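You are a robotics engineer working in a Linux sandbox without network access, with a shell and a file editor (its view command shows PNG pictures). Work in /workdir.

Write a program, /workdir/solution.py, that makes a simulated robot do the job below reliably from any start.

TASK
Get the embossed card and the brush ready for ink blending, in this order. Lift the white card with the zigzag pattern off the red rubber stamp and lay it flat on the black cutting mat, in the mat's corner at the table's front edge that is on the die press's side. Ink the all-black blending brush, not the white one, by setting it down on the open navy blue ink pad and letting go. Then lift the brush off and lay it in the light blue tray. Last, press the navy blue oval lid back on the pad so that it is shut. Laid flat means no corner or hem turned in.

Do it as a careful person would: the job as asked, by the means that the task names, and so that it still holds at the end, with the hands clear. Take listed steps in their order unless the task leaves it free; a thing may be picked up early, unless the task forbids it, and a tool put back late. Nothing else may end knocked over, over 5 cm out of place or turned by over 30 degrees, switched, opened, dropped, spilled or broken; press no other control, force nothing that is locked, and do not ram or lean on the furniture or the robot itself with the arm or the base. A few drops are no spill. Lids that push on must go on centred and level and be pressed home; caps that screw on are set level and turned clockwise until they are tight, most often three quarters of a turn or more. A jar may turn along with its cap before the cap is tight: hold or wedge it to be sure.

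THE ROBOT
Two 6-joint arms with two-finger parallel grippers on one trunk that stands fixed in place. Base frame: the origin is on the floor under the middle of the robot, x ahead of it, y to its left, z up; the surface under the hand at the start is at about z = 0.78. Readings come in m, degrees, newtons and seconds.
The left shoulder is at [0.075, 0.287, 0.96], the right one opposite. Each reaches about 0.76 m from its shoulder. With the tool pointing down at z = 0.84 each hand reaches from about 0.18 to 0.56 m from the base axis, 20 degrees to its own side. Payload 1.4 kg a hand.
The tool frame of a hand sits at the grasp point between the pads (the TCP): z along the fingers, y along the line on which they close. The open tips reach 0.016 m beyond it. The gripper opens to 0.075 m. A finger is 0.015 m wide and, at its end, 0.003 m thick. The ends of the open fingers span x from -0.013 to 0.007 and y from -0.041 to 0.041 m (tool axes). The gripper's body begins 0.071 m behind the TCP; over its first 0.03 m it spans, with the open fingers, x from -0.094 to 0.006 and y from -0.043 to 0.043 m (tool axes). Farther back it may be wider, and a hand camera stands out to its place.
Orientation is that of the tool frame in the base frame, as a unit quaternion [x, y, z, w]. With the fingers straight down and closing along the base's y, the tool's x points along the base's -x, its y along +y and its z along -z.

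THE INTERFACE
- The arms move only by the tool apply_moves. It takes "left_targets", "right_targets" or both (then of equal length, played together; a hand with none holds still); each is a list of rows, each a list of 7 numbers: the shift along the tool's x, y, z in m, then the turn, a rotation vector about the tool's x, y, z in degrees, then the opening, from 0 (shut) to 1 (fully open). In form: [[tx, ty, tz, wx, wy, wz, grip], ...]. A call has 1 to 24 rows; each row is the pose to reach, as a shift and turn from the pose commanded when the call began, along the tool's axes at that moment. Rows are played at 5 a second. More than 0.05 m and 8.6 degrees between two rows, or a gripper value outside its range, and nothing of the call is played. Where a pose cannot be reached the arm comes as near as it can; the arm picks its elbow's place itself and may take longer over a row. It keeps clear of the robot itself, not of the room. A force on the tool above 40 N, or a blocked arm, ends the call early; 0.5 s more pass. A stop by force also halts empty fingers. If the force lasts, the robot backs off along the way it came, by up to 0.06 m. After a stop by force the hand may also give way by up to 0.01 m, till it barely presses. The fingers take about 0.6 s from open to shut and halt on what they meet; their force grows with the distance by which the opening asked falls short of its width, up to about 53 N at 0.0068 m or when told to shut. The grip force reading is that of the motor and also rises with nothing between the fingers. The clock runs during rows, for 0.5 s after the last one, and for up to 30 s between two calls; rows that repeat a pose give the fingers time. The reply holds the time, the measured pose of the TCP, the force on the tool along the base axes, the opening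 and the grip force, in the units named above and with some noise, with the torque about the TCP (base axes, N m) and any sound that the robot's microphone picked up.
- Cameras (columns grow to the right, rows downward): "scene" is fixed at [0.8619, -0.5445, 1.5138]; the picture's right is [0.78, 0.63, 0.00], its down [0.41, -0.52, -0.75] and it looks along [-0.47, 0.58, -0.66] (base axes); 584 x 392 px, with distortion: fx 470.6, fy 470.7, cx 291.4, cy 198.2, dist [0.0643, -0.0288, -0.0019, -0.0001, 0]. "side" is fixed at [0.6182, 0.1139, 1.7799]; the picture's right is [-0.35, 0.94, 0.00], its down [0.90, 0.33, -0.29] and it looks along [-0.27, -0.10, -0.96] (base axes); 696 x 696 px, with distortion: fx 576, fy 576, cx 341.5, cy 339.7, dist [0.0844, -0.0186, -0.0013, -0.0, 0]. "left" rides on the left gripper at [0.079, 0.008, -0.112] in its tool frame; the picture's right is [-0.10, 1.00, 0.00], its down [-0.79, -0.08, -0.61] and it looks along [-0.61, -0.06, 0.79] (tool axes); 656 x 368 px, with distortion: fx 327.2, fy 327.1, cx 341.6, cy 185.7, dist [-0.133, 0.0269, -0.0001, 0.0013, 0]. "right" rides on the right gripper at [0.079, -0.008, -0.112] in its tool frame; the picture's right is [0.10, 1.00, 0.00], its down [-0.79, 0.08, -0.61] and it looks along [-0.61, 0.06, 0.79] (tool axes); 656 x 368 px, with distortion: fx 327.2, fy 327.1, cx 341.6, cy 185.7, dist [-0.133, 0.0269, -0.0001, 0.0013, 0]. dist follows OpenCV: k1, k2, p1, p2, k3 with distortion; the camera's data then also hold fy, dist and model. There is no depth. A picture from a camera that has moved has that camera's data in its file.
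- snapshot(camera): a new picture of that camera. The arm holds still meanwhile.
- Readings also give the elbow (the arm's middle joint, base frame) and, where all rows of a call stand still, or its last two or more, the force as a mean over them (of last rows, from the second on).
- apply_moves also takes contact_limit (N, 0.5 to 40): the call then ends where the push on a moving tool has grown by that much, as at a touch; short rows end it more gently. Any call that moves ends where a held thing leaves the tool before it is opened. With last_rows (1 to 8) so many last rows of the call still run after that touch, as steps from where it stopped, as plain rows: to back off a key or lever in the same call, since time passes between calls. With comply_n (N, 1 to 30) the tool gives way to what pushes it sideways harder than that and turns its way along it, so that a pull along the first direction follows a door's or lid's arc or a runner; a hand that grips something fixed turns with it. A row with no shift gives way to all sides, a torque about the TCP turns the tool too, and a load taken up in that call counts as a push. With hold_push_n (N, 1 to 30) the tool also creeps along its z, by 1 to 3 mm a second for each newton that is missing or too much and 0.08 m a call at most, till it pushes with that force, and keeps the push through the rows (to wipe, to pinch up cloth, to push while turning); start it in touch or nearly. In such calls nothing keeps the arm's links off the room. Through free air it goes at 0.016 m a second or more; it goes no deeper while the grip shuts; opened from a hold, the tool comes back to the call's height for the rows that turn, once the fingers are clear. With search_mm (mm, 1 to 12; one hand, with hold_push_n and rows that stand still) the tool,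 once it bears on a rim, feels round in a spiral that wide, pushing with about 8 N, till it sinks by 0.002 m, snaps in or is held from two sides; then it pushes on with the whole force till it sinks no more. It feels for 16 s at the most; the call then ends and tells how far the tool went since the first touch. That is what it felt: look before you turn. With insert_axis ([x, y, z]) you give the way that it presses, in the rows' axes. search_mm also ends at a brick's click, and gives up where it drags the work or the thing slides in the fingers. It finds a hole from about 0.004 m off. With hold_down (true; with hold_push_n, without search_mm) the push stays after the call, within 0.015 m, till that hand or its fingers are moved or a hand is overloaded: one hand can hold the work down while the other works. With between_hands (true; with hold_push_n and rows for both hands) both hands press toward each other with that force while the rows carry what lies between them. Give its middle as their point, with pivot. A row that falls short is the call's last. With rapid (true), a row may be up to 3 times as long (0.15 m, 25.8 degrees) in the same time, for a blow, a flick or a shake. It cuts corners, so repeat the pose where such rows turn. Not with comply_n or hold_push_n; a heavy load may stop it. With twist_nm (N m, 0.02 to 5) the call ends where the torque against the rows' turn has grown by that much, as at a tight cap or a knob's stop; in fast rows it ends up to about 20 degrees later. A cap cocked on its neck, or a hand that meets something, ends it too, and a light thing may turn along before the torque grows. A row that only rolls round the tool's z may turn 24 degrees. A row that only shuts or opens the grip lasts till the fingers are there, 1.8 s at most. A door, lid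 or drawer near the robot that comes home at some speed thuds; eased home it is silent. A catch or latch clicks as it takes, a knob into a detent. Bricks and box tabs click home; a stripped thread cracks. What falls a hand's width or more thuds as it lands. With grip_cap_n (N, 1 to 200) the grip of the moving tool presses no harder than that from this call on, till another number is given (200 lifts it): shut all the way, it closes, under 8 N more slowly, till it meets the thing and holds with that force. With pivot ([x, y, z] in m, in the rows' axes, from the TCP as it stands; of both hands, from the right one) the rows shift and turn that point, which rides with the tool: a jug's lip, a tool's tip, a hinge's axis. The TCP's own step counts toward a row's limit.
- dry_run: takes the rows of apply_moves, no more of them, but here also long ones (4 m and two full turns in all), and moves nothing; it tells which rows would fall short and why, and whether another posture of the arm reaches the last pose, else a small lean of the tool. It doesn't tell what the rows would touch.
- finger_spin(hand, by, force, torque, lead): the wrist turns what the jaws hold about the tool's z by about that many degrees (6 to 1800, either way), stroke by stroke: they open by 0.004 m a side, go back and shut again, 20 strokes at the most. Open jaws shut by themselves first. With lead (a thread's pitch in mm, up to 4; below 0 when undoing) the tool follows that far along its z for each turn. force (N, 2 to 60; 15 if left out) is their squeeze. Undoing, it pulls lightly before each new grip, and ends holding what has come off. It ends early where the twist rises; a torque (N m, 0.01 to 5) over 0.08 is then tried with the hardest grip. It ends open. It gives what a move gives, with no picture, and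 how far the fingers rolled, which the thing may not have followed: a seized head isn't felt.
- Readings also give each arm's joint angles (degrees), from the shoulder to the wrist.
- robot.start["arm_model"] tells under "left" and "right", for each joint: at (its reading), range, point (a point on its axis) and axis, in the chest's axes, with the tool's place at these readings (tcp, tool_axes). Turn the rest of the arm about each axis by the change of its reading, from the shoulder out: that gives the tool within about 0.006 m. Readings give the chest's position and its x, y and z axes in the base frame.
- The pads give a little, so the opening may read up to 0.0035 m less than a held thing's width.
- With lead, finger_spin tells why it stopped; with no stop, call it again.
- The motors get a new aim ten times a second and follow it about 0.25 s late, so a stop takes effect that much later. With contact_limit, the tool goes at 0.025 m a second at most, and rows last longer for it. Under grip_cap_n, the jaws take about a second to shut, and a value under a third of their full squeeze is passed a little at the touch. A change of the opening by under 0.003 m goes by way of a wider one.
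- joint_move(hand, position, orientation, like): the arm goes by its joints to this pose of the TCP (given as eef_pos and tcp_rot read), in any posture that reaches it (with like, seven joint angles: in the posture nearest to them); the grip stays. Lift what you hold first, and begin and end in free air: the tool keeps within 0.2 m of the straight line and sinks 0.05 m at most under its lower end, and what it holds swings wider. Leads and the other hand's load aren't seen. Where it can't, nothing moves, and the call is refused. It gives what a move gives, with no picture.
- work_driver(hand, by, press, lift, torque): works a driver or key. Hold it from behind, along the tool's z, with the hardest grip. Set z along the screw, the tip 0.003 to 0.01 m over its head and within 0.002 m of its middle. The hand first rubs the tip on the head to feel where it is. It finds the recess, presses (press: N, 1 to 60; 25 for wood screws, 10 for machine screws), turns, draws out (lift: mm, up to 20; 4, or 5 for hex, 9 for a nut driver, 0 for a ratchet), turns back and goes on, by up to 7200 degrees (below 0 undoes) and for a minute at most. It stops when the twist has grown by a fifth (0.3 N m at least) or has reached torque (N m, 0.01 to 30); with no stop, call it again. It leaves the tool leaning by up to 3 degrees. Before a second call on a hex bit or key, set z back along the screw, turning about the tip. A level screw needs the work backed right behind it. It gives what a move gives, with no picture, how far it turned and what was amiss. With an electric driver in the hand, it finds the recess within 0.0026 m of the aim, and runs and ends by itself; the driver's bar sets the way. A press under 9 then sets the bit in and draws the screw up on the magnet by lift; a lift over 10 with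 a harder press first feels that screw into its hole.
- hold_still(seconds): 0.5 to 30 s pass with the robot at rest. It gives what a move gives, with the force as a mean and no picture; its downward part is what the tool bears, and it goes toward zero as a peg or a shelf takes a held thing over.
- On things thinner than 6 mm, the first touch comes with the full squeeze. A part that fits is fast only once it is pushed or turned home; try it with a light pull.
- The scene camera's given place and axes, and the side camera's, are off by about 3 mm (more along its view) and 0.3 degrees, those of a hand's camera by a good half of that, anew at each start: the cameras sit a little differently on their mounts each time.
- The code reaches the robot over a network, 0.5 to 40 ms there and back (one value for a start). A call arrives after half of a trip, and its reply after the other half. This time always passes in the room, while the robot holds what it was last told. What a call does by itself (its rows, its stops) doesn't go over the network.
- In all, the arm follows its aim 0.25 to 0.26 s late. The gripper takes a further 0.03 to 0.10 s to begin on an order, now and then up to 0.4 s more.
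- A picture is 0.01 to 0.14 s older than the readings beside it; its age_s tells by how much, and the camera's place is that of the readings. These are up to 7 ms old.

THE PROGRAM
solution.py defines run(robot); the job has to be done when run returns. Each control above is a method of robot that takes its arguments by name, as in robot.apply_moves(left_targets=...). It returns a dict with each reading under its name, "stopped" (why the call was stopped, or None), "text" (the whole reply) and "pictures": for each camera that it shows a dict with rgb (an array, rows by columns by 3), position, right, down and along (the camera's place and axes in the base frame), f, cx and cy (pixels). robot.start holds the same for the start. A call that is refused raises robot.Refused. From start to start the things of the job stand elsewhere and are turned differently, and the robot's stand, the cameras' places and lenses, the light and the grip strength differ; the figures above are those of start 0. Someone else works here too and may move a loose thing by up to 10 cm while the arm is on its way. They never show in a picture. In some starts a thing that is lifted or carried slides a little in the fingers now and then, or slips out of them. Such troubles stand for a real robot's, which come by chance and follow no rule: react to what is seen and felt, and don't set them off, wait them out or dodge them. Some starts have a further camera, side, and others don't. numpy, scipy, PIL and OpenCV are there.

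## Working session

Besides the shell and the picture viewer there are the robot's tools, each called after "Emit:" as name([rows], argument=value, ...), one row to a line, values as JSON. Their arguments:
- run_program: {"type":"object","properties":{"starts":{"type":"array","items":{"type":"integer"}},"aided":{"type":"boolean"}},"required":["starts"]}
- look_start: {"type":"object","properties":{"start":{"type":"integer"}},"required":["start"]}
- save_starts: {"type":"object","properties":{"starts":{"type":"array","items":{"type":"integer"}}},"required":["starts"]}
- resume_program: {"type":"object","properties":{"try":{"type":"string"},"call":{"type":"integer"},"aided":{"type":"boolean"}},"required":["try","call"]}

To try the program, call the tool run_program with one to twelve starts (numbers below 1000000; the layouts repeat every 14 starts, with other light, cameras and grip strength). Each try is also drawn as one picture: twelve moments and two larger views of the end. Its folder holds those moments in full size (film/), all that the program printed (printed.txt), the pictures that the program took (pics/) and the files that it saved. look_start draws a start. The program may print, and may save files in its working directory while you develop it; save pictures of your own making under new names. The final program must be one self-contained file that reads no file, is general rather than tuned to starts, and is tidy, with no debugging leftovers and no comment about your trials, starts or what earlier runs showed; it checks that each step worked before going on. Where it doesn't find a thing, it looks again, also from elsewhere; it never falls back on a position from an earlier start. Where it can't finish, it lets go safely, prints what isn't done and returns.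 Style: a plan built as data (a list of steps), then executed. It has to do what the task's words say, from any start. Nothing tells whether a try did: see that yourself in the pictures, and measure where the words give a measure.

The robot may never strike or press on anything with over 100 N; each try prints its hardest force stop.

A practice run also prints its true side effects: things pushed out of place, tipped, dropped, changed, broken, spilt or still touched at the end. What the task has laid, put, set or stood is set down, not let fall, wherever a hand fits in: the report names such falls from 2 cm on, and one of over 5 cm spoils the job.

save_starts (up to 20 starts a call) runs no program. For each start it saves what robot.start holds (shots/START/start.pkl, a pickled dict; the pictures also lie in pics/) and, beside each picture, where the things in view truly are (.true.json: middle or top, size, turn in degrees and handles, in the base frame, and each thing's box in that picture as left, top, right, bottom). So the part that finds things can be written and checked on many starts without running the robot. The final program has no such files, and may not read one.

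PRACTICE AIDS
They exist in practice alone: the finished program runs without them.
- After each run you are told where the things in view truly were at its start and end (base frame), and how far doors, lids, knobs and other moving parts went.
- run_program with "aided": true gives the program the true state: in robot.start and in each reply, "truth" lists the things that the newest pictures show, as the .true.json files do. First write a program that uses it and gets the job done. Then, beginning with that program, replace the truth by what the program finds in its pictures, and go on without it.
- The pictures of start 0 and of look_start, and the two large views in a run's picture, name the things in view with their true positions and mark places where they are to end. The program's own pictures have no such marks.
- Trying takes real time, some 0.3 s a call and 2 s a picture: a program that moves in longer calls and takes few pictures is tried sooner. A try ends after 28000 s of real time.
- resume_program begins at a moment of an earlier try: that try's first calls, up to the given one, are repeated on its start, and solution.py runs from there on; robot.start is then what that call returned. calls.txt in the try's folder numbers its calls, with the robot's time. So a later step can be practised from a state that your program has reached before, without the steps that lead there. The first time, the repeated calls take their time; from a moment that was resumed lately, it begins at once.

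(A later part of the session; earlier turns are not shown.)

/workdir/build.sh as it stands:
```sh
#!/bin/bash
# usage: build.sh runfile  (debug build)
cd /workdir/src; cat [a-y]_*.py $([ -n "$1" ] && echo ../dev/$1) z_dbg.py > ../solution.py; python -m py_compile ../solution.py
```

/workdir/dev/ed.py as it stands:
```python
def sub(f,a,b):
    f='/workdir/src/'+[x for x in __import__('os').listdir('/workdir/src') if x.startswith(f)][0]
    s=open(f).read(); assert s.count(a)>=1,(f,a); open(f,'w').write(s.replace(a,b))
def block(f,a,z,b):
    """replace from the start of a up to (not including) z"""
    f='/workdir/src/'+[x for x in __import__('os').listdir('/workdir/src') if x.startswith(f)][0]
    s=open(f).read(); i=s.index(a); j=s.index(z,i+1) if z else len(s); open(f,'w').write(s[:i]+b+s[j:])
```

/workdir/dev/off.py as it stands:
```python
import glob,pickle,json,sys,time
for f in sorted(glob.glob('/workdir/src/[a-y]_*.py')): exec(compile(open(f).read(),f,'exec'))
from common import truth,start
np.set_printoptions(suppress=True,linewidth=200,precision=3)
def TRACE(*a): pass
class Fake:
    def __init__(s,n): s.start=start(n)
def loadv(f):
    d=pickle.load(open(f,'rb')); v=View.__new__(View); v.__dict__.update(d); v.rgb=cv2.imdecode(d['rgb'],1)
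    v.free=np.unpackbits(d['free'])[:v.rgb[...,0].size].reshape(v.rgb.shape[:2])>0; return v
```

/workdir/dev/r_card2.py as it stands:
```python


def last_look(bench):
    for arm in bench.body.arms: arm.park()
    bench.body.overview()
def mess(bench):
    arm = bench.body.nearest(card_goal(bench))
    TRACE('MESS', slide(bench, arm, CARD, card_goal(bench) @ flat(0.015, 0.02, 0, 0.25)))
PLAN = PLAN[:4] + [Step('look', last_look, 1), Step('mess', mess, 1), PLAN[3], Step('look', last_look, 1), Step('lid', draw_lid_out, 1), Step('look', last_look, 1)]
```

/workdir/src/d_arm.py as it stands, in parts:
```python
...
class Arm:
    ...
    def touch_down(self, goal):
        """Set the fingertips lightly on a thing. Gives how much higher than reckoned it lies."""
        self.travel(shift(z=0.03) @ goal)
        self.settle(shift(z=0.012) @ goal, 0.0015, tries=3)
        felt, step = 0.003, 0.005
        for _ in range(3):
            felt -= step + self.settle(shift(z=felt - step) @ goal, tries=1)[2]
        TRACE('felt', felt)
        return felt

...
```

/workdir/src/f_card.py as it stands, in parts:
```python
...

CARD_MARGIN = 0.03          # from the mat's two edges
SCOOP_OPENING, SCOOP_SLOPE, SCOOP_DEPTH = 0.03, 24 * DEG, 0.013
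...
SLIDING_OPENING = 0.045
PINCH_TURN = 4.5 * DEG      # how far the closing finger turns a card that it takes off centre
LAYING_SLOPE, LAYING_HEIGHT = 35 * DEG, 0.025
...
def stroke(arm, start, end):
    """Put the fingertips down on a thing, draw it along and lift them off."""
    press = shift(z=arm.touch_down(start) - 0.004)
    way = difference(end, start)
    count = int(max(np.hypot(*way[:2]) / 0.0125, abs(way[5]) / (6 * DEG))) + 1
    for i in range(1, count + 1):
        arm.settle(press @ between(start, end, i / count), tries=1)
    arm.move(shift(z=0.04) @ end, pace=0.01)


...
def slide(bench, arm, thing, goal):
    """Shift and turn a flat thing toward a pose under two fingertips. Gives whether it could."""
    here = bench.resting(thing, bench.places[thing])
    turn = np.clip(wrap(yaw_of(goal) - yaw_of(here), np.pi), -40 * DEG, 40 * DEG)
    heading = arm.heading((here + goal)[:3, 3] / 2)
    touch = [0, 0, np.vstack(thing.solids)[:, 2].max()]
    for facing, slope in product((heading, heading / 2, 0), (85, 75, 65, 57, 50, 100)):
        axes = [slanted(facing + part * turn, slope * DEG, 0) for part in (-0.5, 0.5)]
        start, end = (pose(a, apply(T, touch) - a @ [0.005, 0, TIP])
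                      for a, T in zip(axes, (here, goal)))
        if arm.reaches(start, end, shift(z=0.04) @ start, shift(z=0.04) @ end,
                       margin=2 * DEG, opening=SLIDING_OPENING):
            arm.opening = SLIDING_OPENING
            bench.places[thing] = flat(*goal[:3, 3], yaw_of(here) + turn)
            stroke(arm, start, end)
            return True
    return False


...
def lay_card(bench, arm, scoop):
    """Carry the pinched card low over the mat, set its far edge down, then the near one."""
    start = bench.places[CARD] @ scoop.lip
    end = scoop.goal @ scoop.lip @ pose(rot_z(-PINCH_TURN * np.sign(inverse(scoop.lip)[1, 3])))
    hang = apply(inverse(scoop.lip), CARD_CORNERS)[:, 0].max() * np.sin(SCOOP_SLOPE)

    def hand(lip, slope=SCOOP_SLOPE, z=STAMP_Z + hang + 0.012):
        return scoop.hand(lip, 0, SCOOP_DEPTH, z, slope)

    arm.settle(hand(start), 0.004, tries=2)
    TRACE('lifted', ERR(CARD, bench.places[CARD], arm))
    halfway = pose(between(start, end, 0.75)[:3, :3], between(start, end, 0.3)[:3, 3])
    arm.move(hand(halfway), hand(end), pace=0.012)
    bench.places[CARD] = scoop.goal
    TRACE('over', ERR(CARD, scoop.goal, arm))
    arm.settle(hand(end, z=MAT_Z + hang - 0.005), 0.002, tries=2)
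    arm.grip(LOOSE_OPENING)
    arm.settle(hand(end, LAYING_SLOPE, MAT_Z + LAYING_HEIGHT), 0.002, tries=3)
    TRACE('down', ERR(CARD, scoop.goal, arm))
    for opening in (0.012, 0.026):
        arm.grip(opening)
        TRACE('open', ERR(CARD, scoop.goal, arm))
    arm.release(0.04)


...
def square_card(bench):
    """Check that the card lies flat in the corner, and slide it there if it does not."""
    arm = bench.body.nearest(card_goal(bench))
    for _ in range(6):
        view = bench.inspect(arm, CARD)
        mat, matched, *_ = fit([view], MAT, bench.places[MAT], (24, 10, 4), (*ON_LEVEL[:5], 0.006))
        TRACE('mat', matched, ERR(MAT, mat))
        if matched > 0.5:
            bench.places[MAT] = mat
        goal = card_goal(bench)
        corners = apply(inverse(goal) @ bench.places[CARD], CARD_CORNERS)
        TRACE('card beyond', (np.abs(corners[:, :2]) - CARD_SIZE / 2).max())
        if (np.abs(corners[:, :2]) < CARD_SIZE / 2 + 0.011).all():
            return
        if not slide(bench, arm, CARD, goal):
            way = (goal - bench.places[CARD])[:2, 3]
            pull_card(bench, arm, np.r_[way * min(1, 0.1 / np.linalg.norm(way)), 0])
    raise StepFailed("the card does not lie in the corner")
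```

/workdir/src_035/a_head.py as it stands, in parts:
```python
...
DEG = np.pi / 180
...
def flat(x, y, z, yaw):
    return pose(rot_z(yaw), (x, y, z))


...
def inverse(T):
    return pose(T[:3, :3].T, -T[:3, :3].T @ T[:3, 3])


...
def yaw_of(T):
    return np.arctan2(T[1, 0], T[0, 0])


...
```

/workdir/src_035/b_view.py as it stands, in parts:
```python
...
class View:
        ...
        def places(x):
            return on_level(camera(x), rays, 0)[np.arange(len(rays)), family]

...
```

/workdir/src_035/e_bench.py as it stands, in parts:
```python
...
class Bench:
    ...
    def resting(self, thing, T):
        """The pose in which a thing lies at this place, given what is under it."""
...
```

Emit:
run_program(starts=[55,101,106,108], aided=true)

```text
start 55: the program ran to its end; ended at 327 s after 227 calls; force stops 0; side effects: none; picture: runs/040_start55/film.png
truly, at the start (base frame, m): zigzag card middle [0.742, 0.069, 0.789], its own corners [[0.654, 0.069, 0.789], [0.72, -0.016, 0.788], [0.831, 0.07, 0.789], [0.764, 0.155, 0.789]], 100% lying open; near left corner of the cutting mat top [0.555, 0.105, 0.782], turned -90.0 degrees; blending brush middle [0.332, 0.039, 0.792], turned 176.0 degrees; ink pad middle [0.39, -0.067, 0.787], turned 116.0 degrees; powder tray top [0.289, -0.332, 0.783], turned -130.0 degrees; ink pad lid middle [0.26, -0.1, 0.786], turned -90.0 degrees; powder tray middle [0.289, -0.332, 0.791], turned -130.0 degrees; heat tool switch middle [0.517, -0.178, 0.838], slid to 0.0 (shut 0.0, open 0.01); heat tool middle [0.546, -0.122, 0.808], turned 62.0 degrees; heat tool stand middle [0.543, -0.129, 0.793], turned to -0.0 degrees (shut 0.0, open 80.0); clear press plate middle [0.485, 0.318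, 0.781], turned -88.0 degrees; opal powder jar middle [0.675, -0.218, 0.799], turned -152.0 degrees; card offcut middle [0.54, 0.448, 0.78], its own corners [[0.491, 0.448, 0.78], [0.497, 0.425, 0.78], [0.589, 0.448, 0.78], [0.583, 0.471, 0.78]], 100% lying open
truly, at the end (base frame, m): zigzag card middle [0.553, 0.108, 0.783], its own corners [[0.506, 0.033, 0.783], [0.613, 0.044, 0.783], [0.6, 0.183, 0.783], [0.492, 0.173, 0.783]], 100% lying open; near left corner of the cutting mat top [0.555, 0.105, 0.782], turned -90.0 degrees; blending brush middle [0.332, 0.039, 0.792], turned 176.0 degrees; ink pad middle [0.39, -0.067, 0.787], turned 116.0 degrees; powder tray top [0.289, -0.332, 0.783], turned -130.0 degrees; powder tray middle [0.289, -0.332, 0.791], turned -130.0 degrees; heatproof tile middle [0.508, -0.505, 0.783], turned -90.0 degrees; clear press plate middle [0.485, 0.318, 0.781], turned -88.0 degrees; card offcut middle [0.54, 0.448, 0.78], its own corners [[0.491, 0.448, 0.78], [0.497, 0.425, 0.78], [0.589, 0.448, 0.78], [0.583, 0.471, 0.78]], 100% lying open; ink pad lid middle [0.283, -0.102, 0.786], turned -91.0 degrees; heat tool cord middle [0.495, -0.691, 0.785]
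truly, parts that move: heat tool switch slides from 0 (shut) to 10 (open) mm: 0 at the start, 0 to 0 on the way, 0 at the end; heat tool stand turns from 0 (shut) to 80 (open) degrees: -0 at the start, -0 to -0 on the way, -0 at the end; die press crank turns from 0 (shut) to 1432 (open) degrees: 0 at the start, 0 to 0 on the way, 0 at the end; press bed slides from 0 (shut) to 270 (open) mm: 0 at the start, 0 to 0 on the way, 0 at the end
All done.

start 101: the program ran to its end; ended at 325 s after 226 calls; force stops 0; side effects: none; picture: runs/040_start101/film.png
truly, at the start (base frame, m): zigzag card middle [0.742, 0.069, 0.789], its own corners [[0.654, 0.069, 0.789], [0.72, -0.016, 0.788], [0.831, 0.07, 0.789], [0.764, 0.155, 0.789]], 100% lying open; near left corner of the cutting mat top [0.555, 0.105, 0.782], turned -90.0 degrees; blending brush middle [0.289, 0.082, 0.792], turned 49.0 degrees; ink pad middle [0.385, -0.067, 0.787], turned -98.0 degrees; powder tray top [0.29, -0.309, 0.783], turned 79.0 degrees; ink pad lid middle [0.26, -0.1, 0.786], turned -90.0 degrees; heat tool switch middle [0.517, -0.178, 0.838], slid to 0.0 (shut 0.0, open 0.01); powder tray middle [0.29, -0.309, 0.791], turned 79.0 degrees; heat tool middle [0.546, -0.122, 0.808], turned 62.0 degrees; heat tool stand middle [0.543, -0.129, 0.793], turned to -0.0 degrees (shut 0.0, open 80.0); clear press plate middle [0.485, 0.318, 0.781], turned -88.0 degrees; opal powder jar middle [0.675, -0.218, 0.799], turned -152.0 degrees; card offcut middle [0.54, 0.448, 0.78], its own corners [[0.491, 0.448, 0.78], [0.497, 0.425, 0.78], [0.589, 0.448, 0.78], [0.583, 0.471, 0.78]], 100% lying open; graph paper middle [0.702, -0.128, 0.783], its own corners [[0.63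, 0.024, 0.783], [0.574, -0.237, 0.783], [0.774, -0.28, 0.783], [0.83, -0.019, 0.783]], 100% lying open
truly, at the end (base frame, m): zigzag card middle [0.555, 0.11, 0.783], its own corners [[0.511, 0.034, 0.783], [0.618, 0.048, 0.783], [0.6, 0.187, 0.783], [0.493, 0.172, 0.783]], 100% lying open; near left corner of the cutting mat top [0.555, 0.105, 0.782], turned -90.0 degrees; blending brush middle [0.289, 0.082, 0.792], turned 49.0 degrees; ink pad middle [0.385, -0.067, 0.787], turned -98.0 degrees; powder tray top [0.29, -0.309, 0.783], turned 79.0 degrees; powder tray middle [0.29, -0.309, 0.791], turned 79.0 degrees; heatproof tile middle [0.508, -0.505, 0.783], turned -90.0 degrees; clear press plate middle [0.485, 0.318, 0.781], turned -88.0 degrees; card offcut middle [0.54, 0.448, 0.78], its own corners [[0.491, 0.448, 0.78], [0.497, 0.425, 0.78], [0.589, 0.448, 0.78], [0.583, 0.471, 0.78]], 100% lying open; ink pad lid middle [0.26, -0.1, 0.786], turned -90.0 degrees; heat tool cord middle [0.495, -0.691, 0.785]
truly, parts that move: heat tool switch slides from 0 (shut) to 10 (open) mm: 0 at the start, 0 to 0 on the way, 0 at the end; heat tool stand turns from 0 (shut) to 80 (open) degrees: -0 at the start, -0 to -0 on the way, -0 at the end; press bed slides from 0 (shut) to 270 (open) mm: 0 at the start, 0 to 0 on the way, 0 at the end; die press crank turns from 0 (shut) to 1432 (open) degrees: 0 at the start, 0 to 0 on the way, 0 at the end
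Trying to have the card lie flat in the mat's corner: the card does not lie in the corner
All done.

start 106: the program ran to its end; ended at 253 s after 180 calls; force stops 0; side effects: none; picture: runs/040_start106/film.png
truly, at the start (base frame, m): zigzag card middle [0.792, 0.319, 0.789], its own corners [[0.704, 0.319, 0.789], [0.77, 0.234, 0.788], [0.881, 0.32, 0.789], [0.814, 0.405, 0.789]], 100% lying open; near left corner of the cutting mat top [0.605, 0.355, 0.782], turned -90.0 degrees; blending brush middle [0.421, 0.429, 0.792], turned -178.0 degrees; ink pad middle [0.457, 0.223, 0.787], turned -87.0 degrees; powder tray top [0.348, -0.106, 0.783], turned 60.0 degrees; ink pad lid middle [0.31, 0.15, 0.786], turned -90.0 degrees; powder tray middle [0.348, -0.106, 0.791], turned 60.0 degrees; heat tool switch middle [0.567, 0.072, 0.838], slid to 0.0 (shut 0.0, open 0.01); heat tool middle [0.596, 0.128, 0.808], turned 62.0 degrees; heat tool stand middle [0.593, 0.121, 0.793], turned to -0.0 degrees (shut 0.0, open 80.0); heatproof tile middle [0.558, -0.255, 0.783], turned -90.0 degrees; clear press plate middle [0.535, 0.568, 0.781], turned -88.0 degrees
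truly, at the end (base frame, m): zigzag card middle [0.603, 0.36, 0.783], its own corners [[0.559, 0.284, 0.783], [0.666, 0.298, 0.783], [0.647, 0.437, 0.783], [0.54, 0.423, 0.783]], 100% lying open; near left corner of the cutting mat top [0.605, 0.355, 0.782], turned -90.0 degrees; blending brush middle [0.421, 0.429, 0.792], turned -178.0 degrees; ink pad middle [0.457, 0.223, 0.787], turned -87.0 degrees; powder tray top [0.348, -0.106, 0.783], turned 60.0 degrees; ink pad lid middle [0.31, 0.15, 0.786], turned -90.0 degrees; heat tool cord middle [0.546, -0.441, 0.785]; clear press plate middle [0.535, 0.568, 0.781], turned -88.0 degrees; powder tray middle [0.348, -0.106, 0.791], turned 60.0 degrees
truly, parts that move: heat tool switch slides from 0 (shut) to 10 (open) mm: 0 at the start, 0 to 0 on the way, 0 at the end; heat tool stand turns from 0 (shut) to 80 (open) degrees: -0 at the start, -0 to -0 on the way, -0 at the end
All done.

start 108: the program ran to its end; ended at 247 s after 186 calls; force stops 0; side effects: none; picture: runs/040_start108/film.png
truly, at the start (base frame, m): zigzag card middle [0.547, 0.574, 0.789], its own corners [[0.484, 0.511, 0.789], [0.592, 0.498, 0.788], [0.609, 0.637, 0.789], [0.501, 0.65, 0.789]], 100% lying open; near left corner of the cutting mat top [0.389, 0.467, 0.782], turned -45.0 degrees; blending brush middle [0.279, 0.375, 0.792], turned -63.0 degrees; ink pad middle [0.382, 0.252, 0.787], turned -50.0 degrees; powder tray top [0.507, -0.076, 0.783], turned 71.0 degrees; powder tray middle [0.507, -0.076, 0.791], turned 71.0 degrees; clear press plate middle [0.189, 0.568, 0.781], turned -43.0 degrees; heat tool middle [0.543, 0.3, 0.808], turned 107.0 degrees; ink pad lid middle [0.325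, 0.113, 0.786], turned -45.0 degrees; heat tool stand middle [0.546, 0.293, 0.793], turned to -0.0 degrees (shut 0.0, open 80.0); heat tool switch middle [0.562, 0.24, 0.838], slid to 0.0 (shut 0.0, open 0.01); die storage board middle [0.325, 0.696, 0.781], turned -47.0 degrees; lattice cover die middle [0.327, 0.697, 0.782], turned -49.0 degrees; rubber background stamp middle [0.499, 0.6, 0.785], turned -38.0 degrees; card offcut middle [0.136, 0.699, 0.78], its own corners [[0.101, 0.664, 0.78], [0.122, 0.652, 0.78], [0.171, 0.733, 0.78], [0.15, 0.746, 0.78]], 100% lying open; cutting mat middle [0.642, 0.427, 0.781], turned -45.0 degrees
truly, at the end (base frame, m): zigzag card middle [0.382, 0.468, 0.783], its own corners [[0.4, 0.381, 0.783], [0.471, 0.462, 0.783], [0.365, 0.554, 0.783], [0.294, 0.473, 0.783]], 100% lying open; near left corner of the cutting mat top [0.389, 0.467, 0.782], turned -45.0 degrees; blending brush middle [0.279, 0.375, 0.792], turned -63.0 degrees; ink pad middle [0.382, 0.252, 0.787], turned -50.0 degrees; powder tray top [0.507, -0.076, 0.783], turned 71.0 degrees; clear press plate middle [0.189, 0.568, 0.781], turned -43.0 degrees; card offcut middle [0.136, 0.699, 0.78], its own corners [[0.101, 0.664, 0.78], [0.122, 0.652, 0.78], [0.171, 0.733, 0.78], [0.15, 0.746, 0.78]], 100% lying open; die storage board middle [0.325, 0.696, 0.781], turned -47.0 degrees; lattice cover die middle [0.327, 0.697, 0.782], turned -49.0 degrees; rubber background stamp middle [0.499, 0.6, 0.785], turned -38.0 degrees; die press crank middle [0.264, 0.853, 0.915], turned to 0.0 degrees (shut 0.0, open 1432.0); ink pad lid middle [0.325, 0.113, 0.786], turned -45.0 degrees; heat tool middle [0.543, 0.3, 0.808], turned 107.0 degrees; heat tool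 stand middle [0.546, 0.293, 0.793], turned to -0.0 degrees (shut 0.0, open 80.0); press bed middle [0.06, 0.866, 0.825], slid to 0.0 (shut 0.0, open 0.27)
truly, parts that move: heat tool stand turns from 0 (shut) to 80 (open) degrees: -0 at the start, -0 to -0 on the way, -0 at the end; heat tool switch slides from 0 (shut) to 10 (open) mm: 0 at the start, 0 to 0 on the way, 0 at the end; die press crank turns from 0 (shut) to 1432 (open) degrees: 0 at the start, 0 to 0 on the way, 0 at the end; press bed slides from 0 (shut) to 270 (open) mm: 0 at the start, 0 to 0 on the way, 0 at the end
All done.
```

```bash
cd /workdir/dev; python ms3.py 040 4; for d in ../runs/040*; do echo $d " GLIDE" $(grep GLIDE $d/out.txt | awk '{printf "%s:%s(%s) ",$3,$4,$5}'); echo "   " $(grep -o '] felt.*\|card beyond.*\|MESS' $d/out.txt | sed 's/card //; s/] //' | cut -c1-13); done; sed -n '/MESS/,$p' ../runs/040_start101/out.txt | grep -v '] look\|] mat' | cut -c1-130 | head -36; sed -n '/STEP lid/,$p' ../runs/040_start101/out.txt | grep -v '] look\|] mat' | cut -c1-130 | tail -14
```

```text
040_start101 _side 0.09mm/4.1 0.09mm/4.2 0.09mm/4.1 0.08mm/4.1
040_start106 _side 0.02mm/1.7 0.00mm/1.7 0.01mm/1.7 0.02mm/1.7
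040_start108 _side 0.03mm/1.6 0.02mm/1.6 0.03mm/1.6 0.03mm/1.6
040_start55 _side 0.05mm/3.1 0.07mm/3.1 0.08mm/3.1 0.07mm/3.1
../runs/040_start101  GLIDE 4.2:3.8(0.2) 3.4:4.4(-0.5) 2.6:2.8(-0.6) 1.8:0.8(0.1) 1.5:1.3(0.2) 1.2:2.3(-0.5) 0.9:0.2(-0.0) 0.8:1.1(-0.2) 0.8:0.8(-0.2)
    felt 0.001842 felt 0.001432 beyond 0.0044 felt 0.002377 MESS beyond 0.0311 felt 0.002310 beyond 0.0201 felt 0.002520 beyond 0.0178 felt 0.002507 beyond 0.0149 felt 0.002407 beyond 0.0138 felt 0.002385 beyond 0.0128 felt 0.002423 beyond 0.0097 felt 0.007354
../runs/040_start106  GLIDE 4.2:3.3(0.6) 3.4:4.5(-0.2) 2.6:2.9(-0.4) 1.8:1.9(-0.5) 1.5:2.0(-0.8) 1.2:1.1(-0.8) 0.9:0.4(-0.4) 0.8:1.0(-0.6) 0.8:1.5(-1.1)
    felt -0.00013 felt -0.00086 beyond 0.0046 felt -0.00059 MESS beyond 0.0341 felt -0.00052 beyond 0.0252 felt -0.00058 beyond 0.0225 felt -0.00050 beyond 0.0108 felt -0.00145
../runs/040_start108  GLIDE 4.2:0.5(2.6) 3.4:2.2(3.4) 2.6:3.5(2.8) 1.8:4.7(0.8) 1.5:2.5(0.0) 1.2:0.6(0.4) 0.9:0.8(0.5) 0.8:0.8(0.5) 0.8:0.5(0.7)
    felt 0.005548 felt 0.007556 beyond 0.0215 felt 0.006220 beyond 0.0137 felt 0.006080 beyond 0.0063 felt 0.006039 MESS beyond 0.0314 felt 0.006449 beyond 0.0257 felt 0.006391 beyond 0.0092 felt 0.007090
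../runs/040_start55  GLIDE 4.2:1.2(2.1) 3.4:4.6(1.2) 2.6:3.5(0.6) 1.8:2.7(-0.0) 1.5:0.7(0.5) 1.2:0.7(0.8) 0.9:1.1(0.7) 0.8:0.7(0.8) 0.8:1.1(0.6)
    felt -0.00443 felt -0.00495 beyond 0.0084 felt -0.00296 MESS beyond 0.0287 felt -0.00290 beyond 0.0188 felt -0.00416 beyond 0.0708 felt -0.00290 beyond 0.0345 felt -0.00278 beyond 0.0196 felt -0.00282 beyond 0.0085 felt -0.00024
[109] MESS True
[109] STEP have the card lie flat in the mat's corner 139.2
[112]    fit card 0 0.94 0.91 at [0.542 0.124 0.783] 103 ERR [2.6 2.7 1.3] 0.0 z [0.783 0.783 0.783 0.783]
[112] card beyond 0.03112835526999278
[115]   settle 0 [0.5396 0.125  0.8116] [0.3 1.5 0.1] [0. 0. 0.] [1.4, -1.1, 0.7]
[116]   settle 0 [0.5396 0.125  0.7976] [-0.9  1.8 -4.2] [-0.6  1.1 -4.2] [0.3, -0.7, 4.0]
[117]   settle 0 [0.5396 0.125  0.7968] [-1.   1.6 -5.1] [-0.6  1.  -5.1] [-0.5, -0.5, 4.0]
[118]   settle 0 [0.5396 0.125  0.7969] [-1.   1.6 -5. ] [-0.6  1.  -5. ] [-0.6, -0.5, 4.1]
[118] felt 0.002310457229534834
[119]   settle 0 [0.5452 0.121  0.799 ] [-0.8 -0.  -2.9] [-0.5 -0.1 -2.9] [-5.9, 1.9, 1.5]
[120]   settle 0 [0.5507 0.1169 0.8001] [-0.7 -1.6 -2.2] [-1.1 -2.8 -2.2] [-6.3, 3.2, 0.8]
[121]   settle 0 [0.5563 0.1128 0.8012] [-1.2 -1.2 -1.2] [-1.1 -1.7 -1.2] [-11.0, 4.5, 0.7]
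[125]    fit card 0 0.97 0.9 at [0.553 0.117 0.783] 104 ERR [2.4 2.2 1.1] 0.1 z [0.783 0.783 0.783 0.783]
[125] card beyond 0.020144524340404903
[128]   settle 0 [0.5512 0.1177 0.8116] [ 0.   1.  -1.7] [0. 0. 0.] [-1.9, 0.6, 1.3]
[129]   settle 0 [0.5512 0.1177 0.7976] [-0.8  0.8 -4.6] [-0.5  0.5 -4.6] [-1.3, 0.1, 2.6]
[130]   settle 0 [0.5512 0.1177 0.7972] [-0.8  0.8 -4.9] [-0.5  0.5 -4.9] [-2.6, 1.5, 2.9]
[131]   settle 0 [0.5512 0.1177 0.7971] [-0.9  0.7 -5. ] [-0.6  0.5 -5. ] [-2.7, 0.0, 3.0]
[131] felt 0.002520755757165049
[132]   settle 0 [0.5529 0.116  0.7992] [-2.   1.3 -3.7] [-1.3  0.8 -3.7] [5.1, -2.1, 0.6]
[133]   settle 0 [0.5546 0.1143 0.8002] [-1.6 -0.2 -2.1] [-1.7 -1.9 -2.1] [-7.0, 1.5, 1.4]
[134]   settle 0 [0.5563 0.1126 0.8013] [-1.1  0.2 -0.7] [-0.7  0.  -0.7] [-6.6, 2.6, 2.0]
[138]    fit card 0 0.97 0.9 at [0.555 0.116 0.783] 103 ERR [2.6 2.3 1.3] -0.1 z [0.783 0.783 0.783 0.783]
[138] card beyond 0.017846617191662438
[141]   settle 0 [0.5529 0.1164 0.8116] [ 1.   0.4 -1.7] [0. 0. 0.] [0.3, 0.1, 2.6]
[142]   settle 0 [0.5529 0.1164 0.7976] [-0.6  0.4 -4.2] [-0.4  0.3 -4.2] [-7.4, 2.4, 3.0]
[143]   settle 0 [0.5529 0.1164 0.7968] [-1.6  0.6 -5. ] [-1.1  0.4 -5. ] [-11.8, 4.5, 2.8]
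[144]   settle 0 [0.5529 0.1164 0.7968] [-1.8  0.6 -5.3] [-1.2  0.4 -5.3] [6.5, -2.9, 4.0]
[144] felt 0.002507265487060272
[145]   settle 0 [0.5542 0.115  0.7994] [-1.6  0.8 -3.7] [-1.   0.5 -3.7] [-0.1, -0.2, 1.1]
[146]   settle 0 [0.5554 0.1137 0.8006] [-1.   0.4 -2.1] [-0.7  0.2 -2.1] [-1.5, -0.8, 0.1]
[147]   settle 0 [0.5567 0.1123 0.8019] [-0.6 -0.3 -0.8] [0. 0. 0.] [-6.3, 2.1, 0.9]
[151]    fit card 0 0.97 0.91 at [0.556 0.115 0.783] 101 ERR [2.6 2.3 1.3] -0.2 z [0.783 0.783 0.783 0.783]
[151] card beyond 0.014994728906138878
[154]   settle 0 [0.5542 0.1157 0.8116] [ 1.3 -0.   1.5] [0. 0. 0.] [5.8, -2.6, 0.9]
[155]   settle 0 [0.5542 0.1157 0.7976] [-0.4  0.2 -4.4] [-0.3  0.1 -4.4] [0.5, -1.4, 3.5]
[195]    fit lid 0 0.86 1.0 at [ 0.261 -0.097  0.78 ] 89 ERR [0.9 3.1 0.1] -0.9 tilt 0/0
[195]    fit lid 0 0.87 1.0 at [ 0.267 -0.099  0.78 ] 90 ERR [ 6.6  1.4 -0.1] 0.3 tilt 0/0
[207]    fit lid 0 0.91 1.0 at [ 0.262 -0.094  0.783] 91 ERR [1.6 5.8 3.1] 0.5 tilt 0/0
[211]    fit ink pad 0 0.9 1.0 at [ 0.386 -0.064  0.78 ] 82 ERR [ 0.9  2.8 -0. ] -0.5 tilt 0/0
[211]    fit ink pad 0 0.85 1.0 at [ 0.391 -0.065  0.78 ] 82 ERR [ 5.9  1.9 -0. ] 0.3 tilt 0/0
[213]    fit tray 0 0.73 1.0 at [ 0.29  -0.306  0.779] 79 ERR [ 0.2  3.3 -0.9] -0.2 tilt 0/0
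[213]    fit tray 0 0.85 1.0 at [ 0.297 -0.308  0.78 ] 80 ERR [ 7.1  1.5 -0.4] 0.5 tilt 0/0
[217]   settle 1 [ 0.267  -0.0887  0.8189] [1.1 0.9 1.3] [0.9 0.5 0.8] [-3.0, -1.5, 1.1]
[218]   settle 0 [ 0.267  -0.0887  0.8049] [ 0.4 -0.1 -8.9] [ 0.3 -0.1 -7.3] [-0.5, 1.3, 7.8]
[219]   settle 0 [ 0.267  -0.0887  0.8088] [ 0.8  0.3 -5.5] [ 0.5  0.1 -5.5] [-0.7, -0.4, 5.9]
[220]   settle 0 [ 0.267  -0.0887  0.8093] [ 0.8  0.3 -4.9] [ 0.5  0.1 -4.9] [-1.4, -1.1, 5.8]
[220] felt 0.007354697330267845
[221]   settle 0 [ 0.267  -0.0887  0.8102] [ 0.8  0.2 -4.4] [ 0.6  0.  -4.4] [-0.3, -0.7, 5.1]
[222] STEP look 318.7
```

```bash
cd /workdir/runs; sed -n '/MESS/,/STEP lid/p' 040_start55/out.txt | grep -v '] look\|] mat' | cut -c1-125 | sed -n '13,26p'; for r in 022_start38 029_start52 039_start108 040_start108 022_start36 029_start50 039_start106 040_start106 040_start55 040_start101; do echo $r $(grep 'scoop plan' $r/out.txt | tail -1 | cut -d']' -f3) $(grep '] loose\|card width\|] over\|] down' $r/out.txt | sed 's/.*ERR//; s/z \[.*//') $(grep -m1 -B2 'card beyond' $r/out.txt | grep 'fit card\|beyond' | sed 's/.* at //; s/z \[.*//; s/.*beyond//' | cut -c1-60); done
```

```text
[120]    fit card 0 0.97 0.9 at [0.547 0.114 0.781] 103 ERR [-4.2  0.1 -1. ] -0.2 z [0.783 0.783 0.783 0.783]
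[120] card beyond 0.01887759666533157
[125]   settle 2 [0.5446 0.1147 0.8116] [ 0.6 -0.1  0.3] [2.3 0.2 4.5] [-5.7, 1.5, 0.6]
[126]   settle 0 [0.5446 0.1147 0.7976] [ 0.5 -0.1  0.8] [0. 0. 0.] [4.0, -1.5, 0.9]
[127]   settle 0 [0.5446 0.1147 0.7918] [ 0.7 -0.1 -3.6] [ 0.4 -0.1 -3.6] [-0.5, -0.8, 3.3]
[128]   settle 0 [0.5446 0.1147 0.7905] [ 0.7 -0.1 -5. ] [ 0.4 -0.1 -5. ] [-0.8, 0.7, 5.2]
[128] felt -0.004162315624494307
[129]   settle 0 [0.5459 0.1132 0.7908] [-2.1  0.3 -5.6] [-1.7 -0.6 -5.6] [-2.0, 0.6, 3.9]
[130]   settle 0 [0.5473 0.1116 0.7902] [-2.3 -0.4 -6. ] [-2.2 -2.  -6. ] [-5.2, 1.8, 3.3]
[131]   settle 0 [0.5486 0.1101 0.7896] [-2.6 -0.3 -6.7] [-2.4 -2.  -6.7] [-6.9, 1.6, 3.0]
[135]    fit card 0 0.16 0.85 at [0.555 0.127 0.782] 85 ERR [ 19.5 -45.3 -88.3] 65.8 z [0.843 0.828 0.896 0.918]
[138]    fit card 0 0.11 0.82 at [0.546 0.118 0.782] 91 ERR [ 9.8 71.4  0.3] -62.2 z [0.783 0.783 0.783 0.783]
[138]    fit card 0 0.86 0.57 at [0.532 0.045 0.781] 153 ERR [-4.3 -1.7 -0.5] -0.2 z [0.783 0.783 0.783 0.783]
[138] card beyond 0.07086501697538072
022_start38 10 1 0 [-10.6 -7.4 -20.8] -5.4 [-11.4 -7.4 -21.8] -5.2 [ 2.1 -2.9 -42. ] -1.8 [ -2.1 -5.9 -16. ] -2.6 [0.386 0.47 0.782] 138 ERR [-1.5 -1.2 -0.6] -0.1 0.006430394474882813
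029_start52 -80 1 0.0 [-13.3 -8.3 -17.3] -6.8 [-13.1 -8.1 -17.5] -6.6 [ 0.2 -4.8 -45. ] -3.6 [ -1.8 -8.3 -15.3] -4.2 [0.387 0.47 0.783] 139 ERR [ 0.5 -1.9 0.7] -0.4 0.006318019786053758
039_start108 -80 1 0.0 [-11.7 -4.6 -11.1] -9.0 [-11.4 -3.6 -11.4] -8.4 [ 7.7 2.5 -30.2] -7.0 [ 1.7 -2.2 -6. ] -7.4 [0.382 0.479 0.786] 141 ERR [0. 6.1 4.4] -0.3 0.011438128317242904
040_start108 -80 1 0.0 [ -8.9 -12.2 -15.1] -13.6 [ -8.9 -12.2 -15.6] -13.2 [ 12.5 -0.5 -38.4] -10.0 [10.7 -3.5 -9.9] -11.6 [0.374 0.482 0.787] 145 ERR [0.2 6.1 4.7] -0.1 0.02154007997757476
022_start36 20 1 0 [-14.5 2.5 -12.8] -7.5 [-14.5 3. -13.3] -7.0 [ -0.2 -1.1 -36.9] -5.2 [ -7.4 -2.3 -11.2] -5.3 [0.604 0.362 0.783] 94 ERR [-1.5 1.5 0.8] -0.2 0.005938115126672951
029_start50 -70 1 0.0 [-12.8 -2.1 -16. ] -7.4 [-13.3 -2.1 -16.8] -7.4 [ -1.6 -4.6 -40.3] -5.5 [ -5.6 -7.3 -13.3] -5.9 [0.607 0.355 0.782] 95 ERR [ 0.5 -4.2 -0.4] -0.3 0.005781742123368926
039_start106 -70 1 0.0 [-11.2 1.8 -15.8] -7.3 [-11.2 1.5 -15.5] -7.2 [ -0.6 -3. -41.7] -5.6 [ -4.1 -4.5 -12.5] -5.6 [0.606 0.361 0.781] 94 ERR [ 0.7 0.3 -1.3] -0.3 0.0064434550596358525
040_start106 -70 1 0.0 [-11.2 2.6 -17.8] -5.6 [-11. 2.6 -17.6] -5.2 [ -1.8 -2. -41.2] -3.3 [ -5.3 -1.8 -13.2] -2.5 [0.607 0.359 0.78 ] 92 ERR [ 0.7 0.5 -1.7] -0.4 0.004626121328105776
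040_start55 -90 1 0.0 [-12.2 10.3 -15.5] -3.1 [-12.7 10.6 -16. ] -2.7 [-11.5 2.1 -31.5] 0.9 [-14.8 3.6 -12.2] -0.1 [0.558 0.105 0.781] 90 ERR [-4.8 -0.2 -1. ] -0.3 0.008447761195939298
040_start101 -90 1 0.0 [-10.2 7.8 -15.8] -5.0 [ -9.9 8.1 -16.1] -4.1 [ -5. 4.3 -34.7] -0.5 [ -7. 1.8 -11.9] -0.9 [0.562 0.111 0.783] 89 ERR [2.3 1.8 1. ] -0.3 0.0044252134991923445
```

```bash
cd /workdir/dev; python vs.py 040_start55 3 480 120 135 138
```

```text
(no output)
```

View /workdir/dev/t.png

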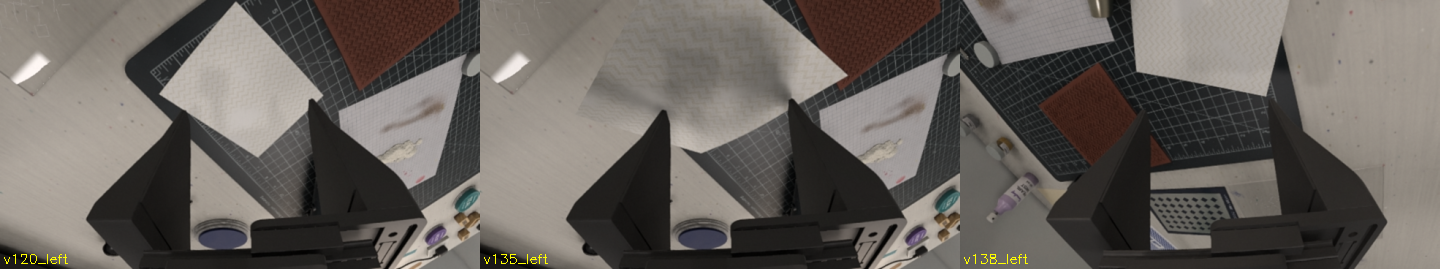

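```bash
cd /workdir && python - <<'EOF'
import sys; sys.path.insert(0,'dev')
from ed import *
sub('d_','''        felt, step = 0.003, 0.005
        for _ in range(3):''','''        felt = step = 0.004
        for _ in range(4):''')
sub('f_','arm.touch_down(start) - 0.004','arm.touch_down(start) - 0.0035')
sub('f_','''    here = bench.resting(thing, bench.places[thing])
    turn =''','''    here = bench.resting(thing, bench.places[thing])
    goal = flat(*goal[:2, 3], here[2, 3], yaw_of(goal))
    turn =''')
sub('f_','CARD_MARGIN = 0.03          #','CARD_MARGIN = 0.032         #')
sub('f_','CARD_SIZE / 2 + 0.011','CARD_SIZE / 2 + 0.014')
sub('f_','PINCH_TURN = 4.5 * DEG      # how far the closing finger turns a card that it takes off centre','PINCH_TURN = 2.0            # how far the closing finger turns the card, per metre off its centre')
sub('f_','-PINCH_TURN * np.sign(inverse(scoop.lip)[1, 3])','-PINCH_TURN * inverse(scoop.lip)[1, 3]')
EOF
sed -i "s/, Step('lid', draw_lid_out, 1), Step('look', last_look, 1)//" dev/r_card2.py; ./build.sh r_card2.py
```

```text
(no output)
```

Emit:
run_program(starts=[55,101,108,52], aided=true)

```text
start 55: the program ran to its end; ended at 169 s after 126 calls; force stops 0; side effects: none; picture: runs/041_start55/film.png
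truly, at the start (base frame, m): zigzag card middle [0.742, 0.069, 0.789], its own corners [[0.654, 0.069, 0.789], [0.72, -0.016, 0.788], [0.831, 0.07, 0.789], [0.764, 0.155, 0.789]], 100% lying open; near left corner of the cutting mat top [0.555, 0.105, 0.782], turned -90.0 degrees; blending brush middle [0.332, 0.039, 0.792], turned 176.0 degrees; ink pad middle [0.39, -0.067, 0.787], turned 116.0 degrees; powder tray top [0.289, -0.332, 0.783], turned -130.0 degrees; ink pad lid middle [0.26, -0.1, 0.786], turned -90.0 degrees; powder tray middle [0.289, -0.332, 0.791], turned -130.0 degrees; heat tool switch middle [0.517, -0.178, 0.838], slid to 0.0 (shut 0.0, open 0.01); heat tool middle [0.546, -0.122, 0.808], turned 62.0 degrees; heat tool stand middle [0.543, -0.129, 0.793], turned to -0.0 degrees (shut 0.0, open 80.0); clear press plate middle [0.485, 0.318, 0.781], turned -88.0 degrees; opal powder jar middle [0.675, -0.218, 0.799], turned -152.0 degrees; card offcut middle [0.54, 0.448, 0.78], its own corners [[0.491, 0.448, 0.78], [0.497, 0.425, 0.78], [0.589, 0.448, 0.78], [0.583, 0.471, 0.78]], 100% lying open
truly, at the end (base frame, m): zigzag card middle [0.554, 0.112, 0.783], its own corners [[0.512, 0.035, 0.783], [0.618, 0.052, 0.783], [0.597, 0.19, 0.783], [0.49, 0.173, 0.783]], 100% lying open; near left corner of the cutting mat top [0.555, 0.105, 0.782], turned -90.0 degrees; blending brush middle [0.332, 0.039, 0.792], turned 176.0 degrees; ink pad middle [0.39, -0.067, 0.787], turned 116.0 degrees; powder tray top [0.289, -0.332, 0.783], turned -130.0 degrees; powder tray middle [0.289, -0.332, 0.791], turned -130.0 degrees; heatproof tile middle [0.508, -0.505, 0.783], turned -90.0 degrees; clear press plate middle [0.485, 0.318, 0.781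], turned -88.0 degrees; card offcut middle [0.54, 0.448, 0.78], its own corners [[0.491, 0.448, 0.78], [0.497, 0.425, 0.78], [0.589, 0.448, 0.78], [0.583, 0.471, 0.78]], 100% lying open; ink pad lid middle [0.26, -0.1, 0.786], turned -90.0 degrees; heat tool cord middle [0.495, -0.691, 0.785]
truly, parts that move: heat tool switch slides from 0 (shut) to 10 (open) mm: 0 at the start, 0 to 0 on the way, 0 at the end; heat tool stand turns from 0 (shut) to 80 (open) degrees: -0 at the start, -0 to -0 on the way, -0 at the end; die press crank turns from 0 (shut) to 1432 (open) degrees: 0 at the start, 0 to 0 on the way, 0 at the end; press bed slides from 0 (shut) to 270 (open) mm: 0 at the start, 0 to 0 on the way, 0 at the end
All done.

start 101: the program ran to its end; ended at 242 s after 174 calls; force stops 0; side effects: none; picture: runs/041_start101/film.png
truly, at the start (base frame, m): zigzag card middle [0.742, 0.069, 0.789], its own corners [[0.654, 0.069, 0.789], [0.72, -0.016, 0.788], [0.831, 0.07, 0.789], [0.764, 0.155, 0.789]], 100% lying open; near left corner of the cutting mat top [0.555, 0.105, 0.782], turned -90.0 degrees; blending brush middle [0.289, 0.082, 0.792], turned 49.0 degrees; ink pad middle [0.385, -0.067, 0.787], turned -98.0 degrees; powder tray top [0.29, -0.309, 0.783], turned 79.0 degrees; ink pad lid middle [0.26, -0.1, 0.786], turned -90.0 degrees; heat tool switch middle [0.517, -0.178, 0.838], slid to 0.0 (shut 0.0, open 0.01); powder tray middle [0.29, -0.309, 0.791], turned 79.0 degrees; heat tool middle [0.546, -0.122, 0.808], turned 62.0 degrees; heat tool stand middle [0.543, -0.129, 0.793], turned to -0.0 degrees (shut 0.0, open 80.0); clear press plate middle [0.485, 0.318, 0.781], turned -88.0 degrees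; opal powder jar middle [0.675, -0.218, 0.799], turned -152.0 degrees; card offcut middle [0.54, 0.448, 0.78], its own corners [[0.491, 0.448, 0.78], [0.497, 0.425, 0.78], [0.589, 0.448, 0.78], [0.583, 0.471, 0.78]], 100% lying open; graph paper middle [0.702, -0.128, 0.783], its own corners [[0.63, 0.024, 0.783], [0.574, -0.237, 0.783], [0.774, -0.28, 0.783], [0.83, -0.019, 0.783]], 100% lying open
truly, at the end (base frame, m): zigzag card middle [0.556, 0.111, 0.783], its own corners [[0.514, 0.033, 0.783], [0.621, 0.05, 0.783], [0.598, 0.189, 0.783], [0.492, 0.171, 0.783]], 100% lying open; near left corner of the cutting mat top [0.555, 0.105, 0.782], turned -90.0 degrees; blending brush middle [0.289, 0.082, 0.792], turned 49.0 degrees; ink pad middle [0.385, -0.067, 0.787], turned -98.0 degrees; powder tray top [0.29, -0.309, 0.783], turned 79.0 degrees; powder tray middle [0.29, -0.309, 0.791], turned 79.0 degrees; heatproof tile middle [0.508, -0.505, 0.783], turned -90.0 degrees; clear press plate middle [0.485, 0.318, 0.781], turned -88.0 degrees; ink pad lid middle [0.26, -0.1, 0.786], turned -90.0 degrees; card offcut middle [0.54, 0.448, 0.78], its own corners [[0.491, 0.448, 0.78], [0.497, 0.425, 0.78], [0.589, 0.448, 0.78], [0.583, 0.471, 0.78]], 100% lying open; heat tool cord middle [0.495, -0.691, 0.785]
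truly, parts that move: heat tool switch slides from 0 (shut) to 10 (open) mm: 0 at the start, 0 to 0 on the way, 0 at the end; heat tool stand turns from 0 (shut) to 80 (open) degrees: -0 at the start, -0 to -0 on the way, -0 at the end; press bed slides from 0 (shut) to 270 (open) mm: 0 at the start, 0 to 0 on the way, 0 at the end; die press crank turns from 0 (shut) to 1432 (open) degrees: 0 at the start, 0 to 0 on the way, 0 at the end
All done.

start 108: the program ran to its end; ended at 173 s after 136 calls; force stops 0; side effects: none; picture: runs/041_start108/film.png
truly, at the start (base frame, m): zigzag card middle [0.547, 0.574, 0.789], its own corners [[0.484, 0.511, 0.789], [0.592, 0.498, 0.788], [0.609, 0.637, 0.789], [0.501, 0.65, 0.789]], 100% lying open; near left corner of the cutting mat top [0.389, 0.467, 0.782], turned -45.0 degrees; blending brush middle [0.279, 0.375, 0.792], turned -63.0 degrees; ink pad middle [0.382, 0.252, 0.787], turned -50.0 degrees; powder tray top [0.507, -0.076, 0.783], turned 71.0 degrees; powder tray middle [0.507, -0.076, 0.791], turned 71.0 degrees; clear press plate middle [0.189, 0.568, 0.781], turned -43.0 degrees; heat tool middle [0.543, 0.3, 0.808], turned 107.0 degrees; ink pad lid middle [0.325, 0.113, 0.786], turned -45.0 degrees; heat tool stand middle [0.546, 0.293, 0.793], turned to -0.0 degrees (shut 0.0, open 80.0); heat tool switch middle [0.562, 0.24, 0.838], slid to 0.0 (shut 0.0, open 0.01); die storage board middle [0.325, 0.696, 0.781], turned -47.0 degrees; lattice cover die middle [0.327, 0.697, 0.782], turned -49.0 degrees; rubber background stamp middle [0.499, 0.6, 0.785], turned -38.0 degrees; card offcut middle [0.136, 0.699, 0.78], its own corners [[0.101, 0.664, 0.78],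 [0.122, 0.652, 0.78], [0.171, 0.733, 0.78], [0.15, 0.746, 0.78]], 100% lying open; cutting mat middle [0.642, 0.427, 0.781], turned -45.0 degrees
truly, at the end (base frame, m): zigzag card middle [0.383, 0.47, 0.783], its own corners [[0.397, 0.383, 0.783], [0.471, 0.462, 0.783], [0.368, 0.557, 0.783], [0.295, 0.478, 0.783]], 100% lying open; near left corner of the cutting mat top [0.389, 0.467, 0.782], turned -45.0 degrees; blending brush middle [0.279, 0.375, 0.792], turned -63.0 degrees; ink pad middle [0.382, 0.252, 0.787], turned -50.0 degrees; powder tray top [0.507, -0.076, 0.783], turned 71.0 degrees; clear press plate middle [0.189, 0.568, 0.781], turned -43.0 degrees; card offcut middle [0.136, 0.699, 0.78], its own corners [[0.101, 0.664, 0.78], [0.122, 0.652, 0.78], [0.171, 0.733, 0.78], [0.15, 0.746, 0.78]], 100% lying open; die storage board middle [0.325, 0.696, 0.781], turned -47.0 degrees; lattice cover die middle [0.327, 0.697, 0.782], turned -49.0 degrees; rubber background stamp middle [0.499, 0.6, 0.785], turned -38.0 degrees; die press crank middle [0.264, 0.853, 0.915], turned to 0.0 degrees (shut 0.0, open 1432.0); ink pad lid middle [0.325, 0.113, 0.786], turned -45.0 degrees; heat tool middle [0.543, 0.3, 0.808], turned 107.0 degrees; heat tool stand middle [0.546, 0.293, 0.793], turned to -0.0 degrees (shut 0.0, open 80.0); press bed middle [0.06, 0.866, 0.825], slid to 0.0 (shut 0.0, open 0.27)
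truly, parts that move: heat tool stand turns from 0 (shut) to 80 (open) degrees: -0 at the start, -0 to -0 on the way, -0 at the end; heat tool switch slides from 0 (shut) to 10 (open) mm: 0 at the start, 0 to 0 on the way, 0 at the end; die press crank turns from 0 (shut) to 1432 (open) degrees: 0 at the start, 0 to 0 on the way, 0 at the end; press bed slides from 0 (shut) to 270 (open) mm: 0 at the start, 0 to 0 on the way, 0 at the end
All done.

start 52: the program ran to its end; ended at 156 s after 125 calls; force stops 0; side effects: none; picture: runs/041_start52/film.png
truly, at the start (base frame, m): zigzag card middle [0.547, 0.574, 0.789], its own corners [[0.484, 0.511, 0.789], [0.592, 0.498, 0.788], [0.609, 0.637, 0.789], [0.501, 0.65, 0.789]], 100% lying open; near left corner of the cutting mat top [0.389, 0.467, 0.782], turned -45.0 degrees; blending brush middle [0.279, 0.375, 0.792], turned -63.0 degrees; ink pad middle [0.382, 0.252, 0.787], turned -50.0 degrees; powder tray top [0.507, -0.076, 0.783], turned 71.0 degrees; clear press plate middle [0.189, 0.568, 0.781], turned -43.0 degrees; powder tray middle [0.507, -0.076, 0.791], turned 71.0 degrees; die storage board middle [0.325, 0.696, 0.781], turned -47.0 degrees; lattice cover die middle [0.327, 0.697, 0.782], turned -49.0 degrees; rubber background stamp middle [0.499, 0.6, 0.785], turned -38.0 degrees; heat tool middle [0.543, 0.3, 0.808], turned 107.0 degrees; card offcut middle [0.136, 0.699, 0.78], its own corners [[0.101, 0.664, 0.78], [0.122, 0.652, 0.78], [0.171, 0.733, 0.78], [0.15, 0.746, 0.78]], 100% lying open; heat tool stand middle [0.546, 0.293, 0.793], turned to -0.0 degrees (shut 0.0, open 80.0); heat tool switch middle [0.562, 0.24, 0.838], slid to 0.0 (shut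 0.0, open 0.01); die press crank middle [0.264, 0.853, 0.915], turned to 0.0 degrees (shut 0.0, open 1432.0); cutting mat middle [0.642, 0.427, 0.781], turned -45.0 degrees
truly, at the end (base frame, m): zigzag card middle [0.382, 0.469, 0.783], its own corners [[0.403, 0.383, 0.783], [0.47, 0.468, 0.783], [0.361, 0.555, 0.783], [0.293, 0.471, 0.783]], 100% lying open; near left corner of the cutting mat top [0.389, 0.467, 0.782], turned -45.0 degrees; blending brush middle [0.279, 0.375, 0.792], turned -63.0 degrees; ink pad middle [0.382, 0.252, 0.787], turned -50.0 degrees; powder tray top [0.507, -0.076, 0.783], turned 71.0 degrees; clear press plate middle [0.189, 0.568, 0.781], turned -43.0 degrees; card offcut middle [0.136, 0.699, 0.78], its own corners [[0.101, 0.664, 0.78], [0.122, 0.652, 0.78], [0.171, 0.733, 0.78], [0.15, 0.746, 0.78]], 100% lying open; die storage board middle [0.325, 0.696, 0.781], turned -47.0 degrees; lattice cover die middle [0.327, 0.697, 0.782], turned -49.0 degrees; rubber background stamp middle [0.499, 0.6, 0.785], turned -38.0 degrees; die press crank middle [0.264, 0.853, 0.915], turned to 0.0 degrees (shut 0.0, open 1432.0); ink pad lid middle [0.325, 0.113, 0.786], turned -45.0 degrees; heat tool middle [0.543, 0.3, 0.808], turned 107.0 degrees; press bed middle [0.06, 0.866, 0.825], slid to 0.0 (shut 0.0, open 0.27); heat tool stand middle [0.546, 0.293, 0.793], turned to -0.0 degrees (shut 0.0, open 80.0)
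truly, parts that move: heat tool stand turns from 0 (shut) to 80 (open) degrees: -0 at the start, -0 to -0 on the way, -0 at the end; heat tool switch slides from 0 (shut) to 10 (open) mm: 0 at the start, 0 to 0 on the way, 0 at the end; die press crank turns from 0 (shut) to 1432 (open) degrees: 0 at the start, 0 to 0 on the way, 0 at the end; press bed slides from 0 (shut) to 270 (open) mm: 0 at the start, 0 to 0 on the way, 0 at the end
All done.
```

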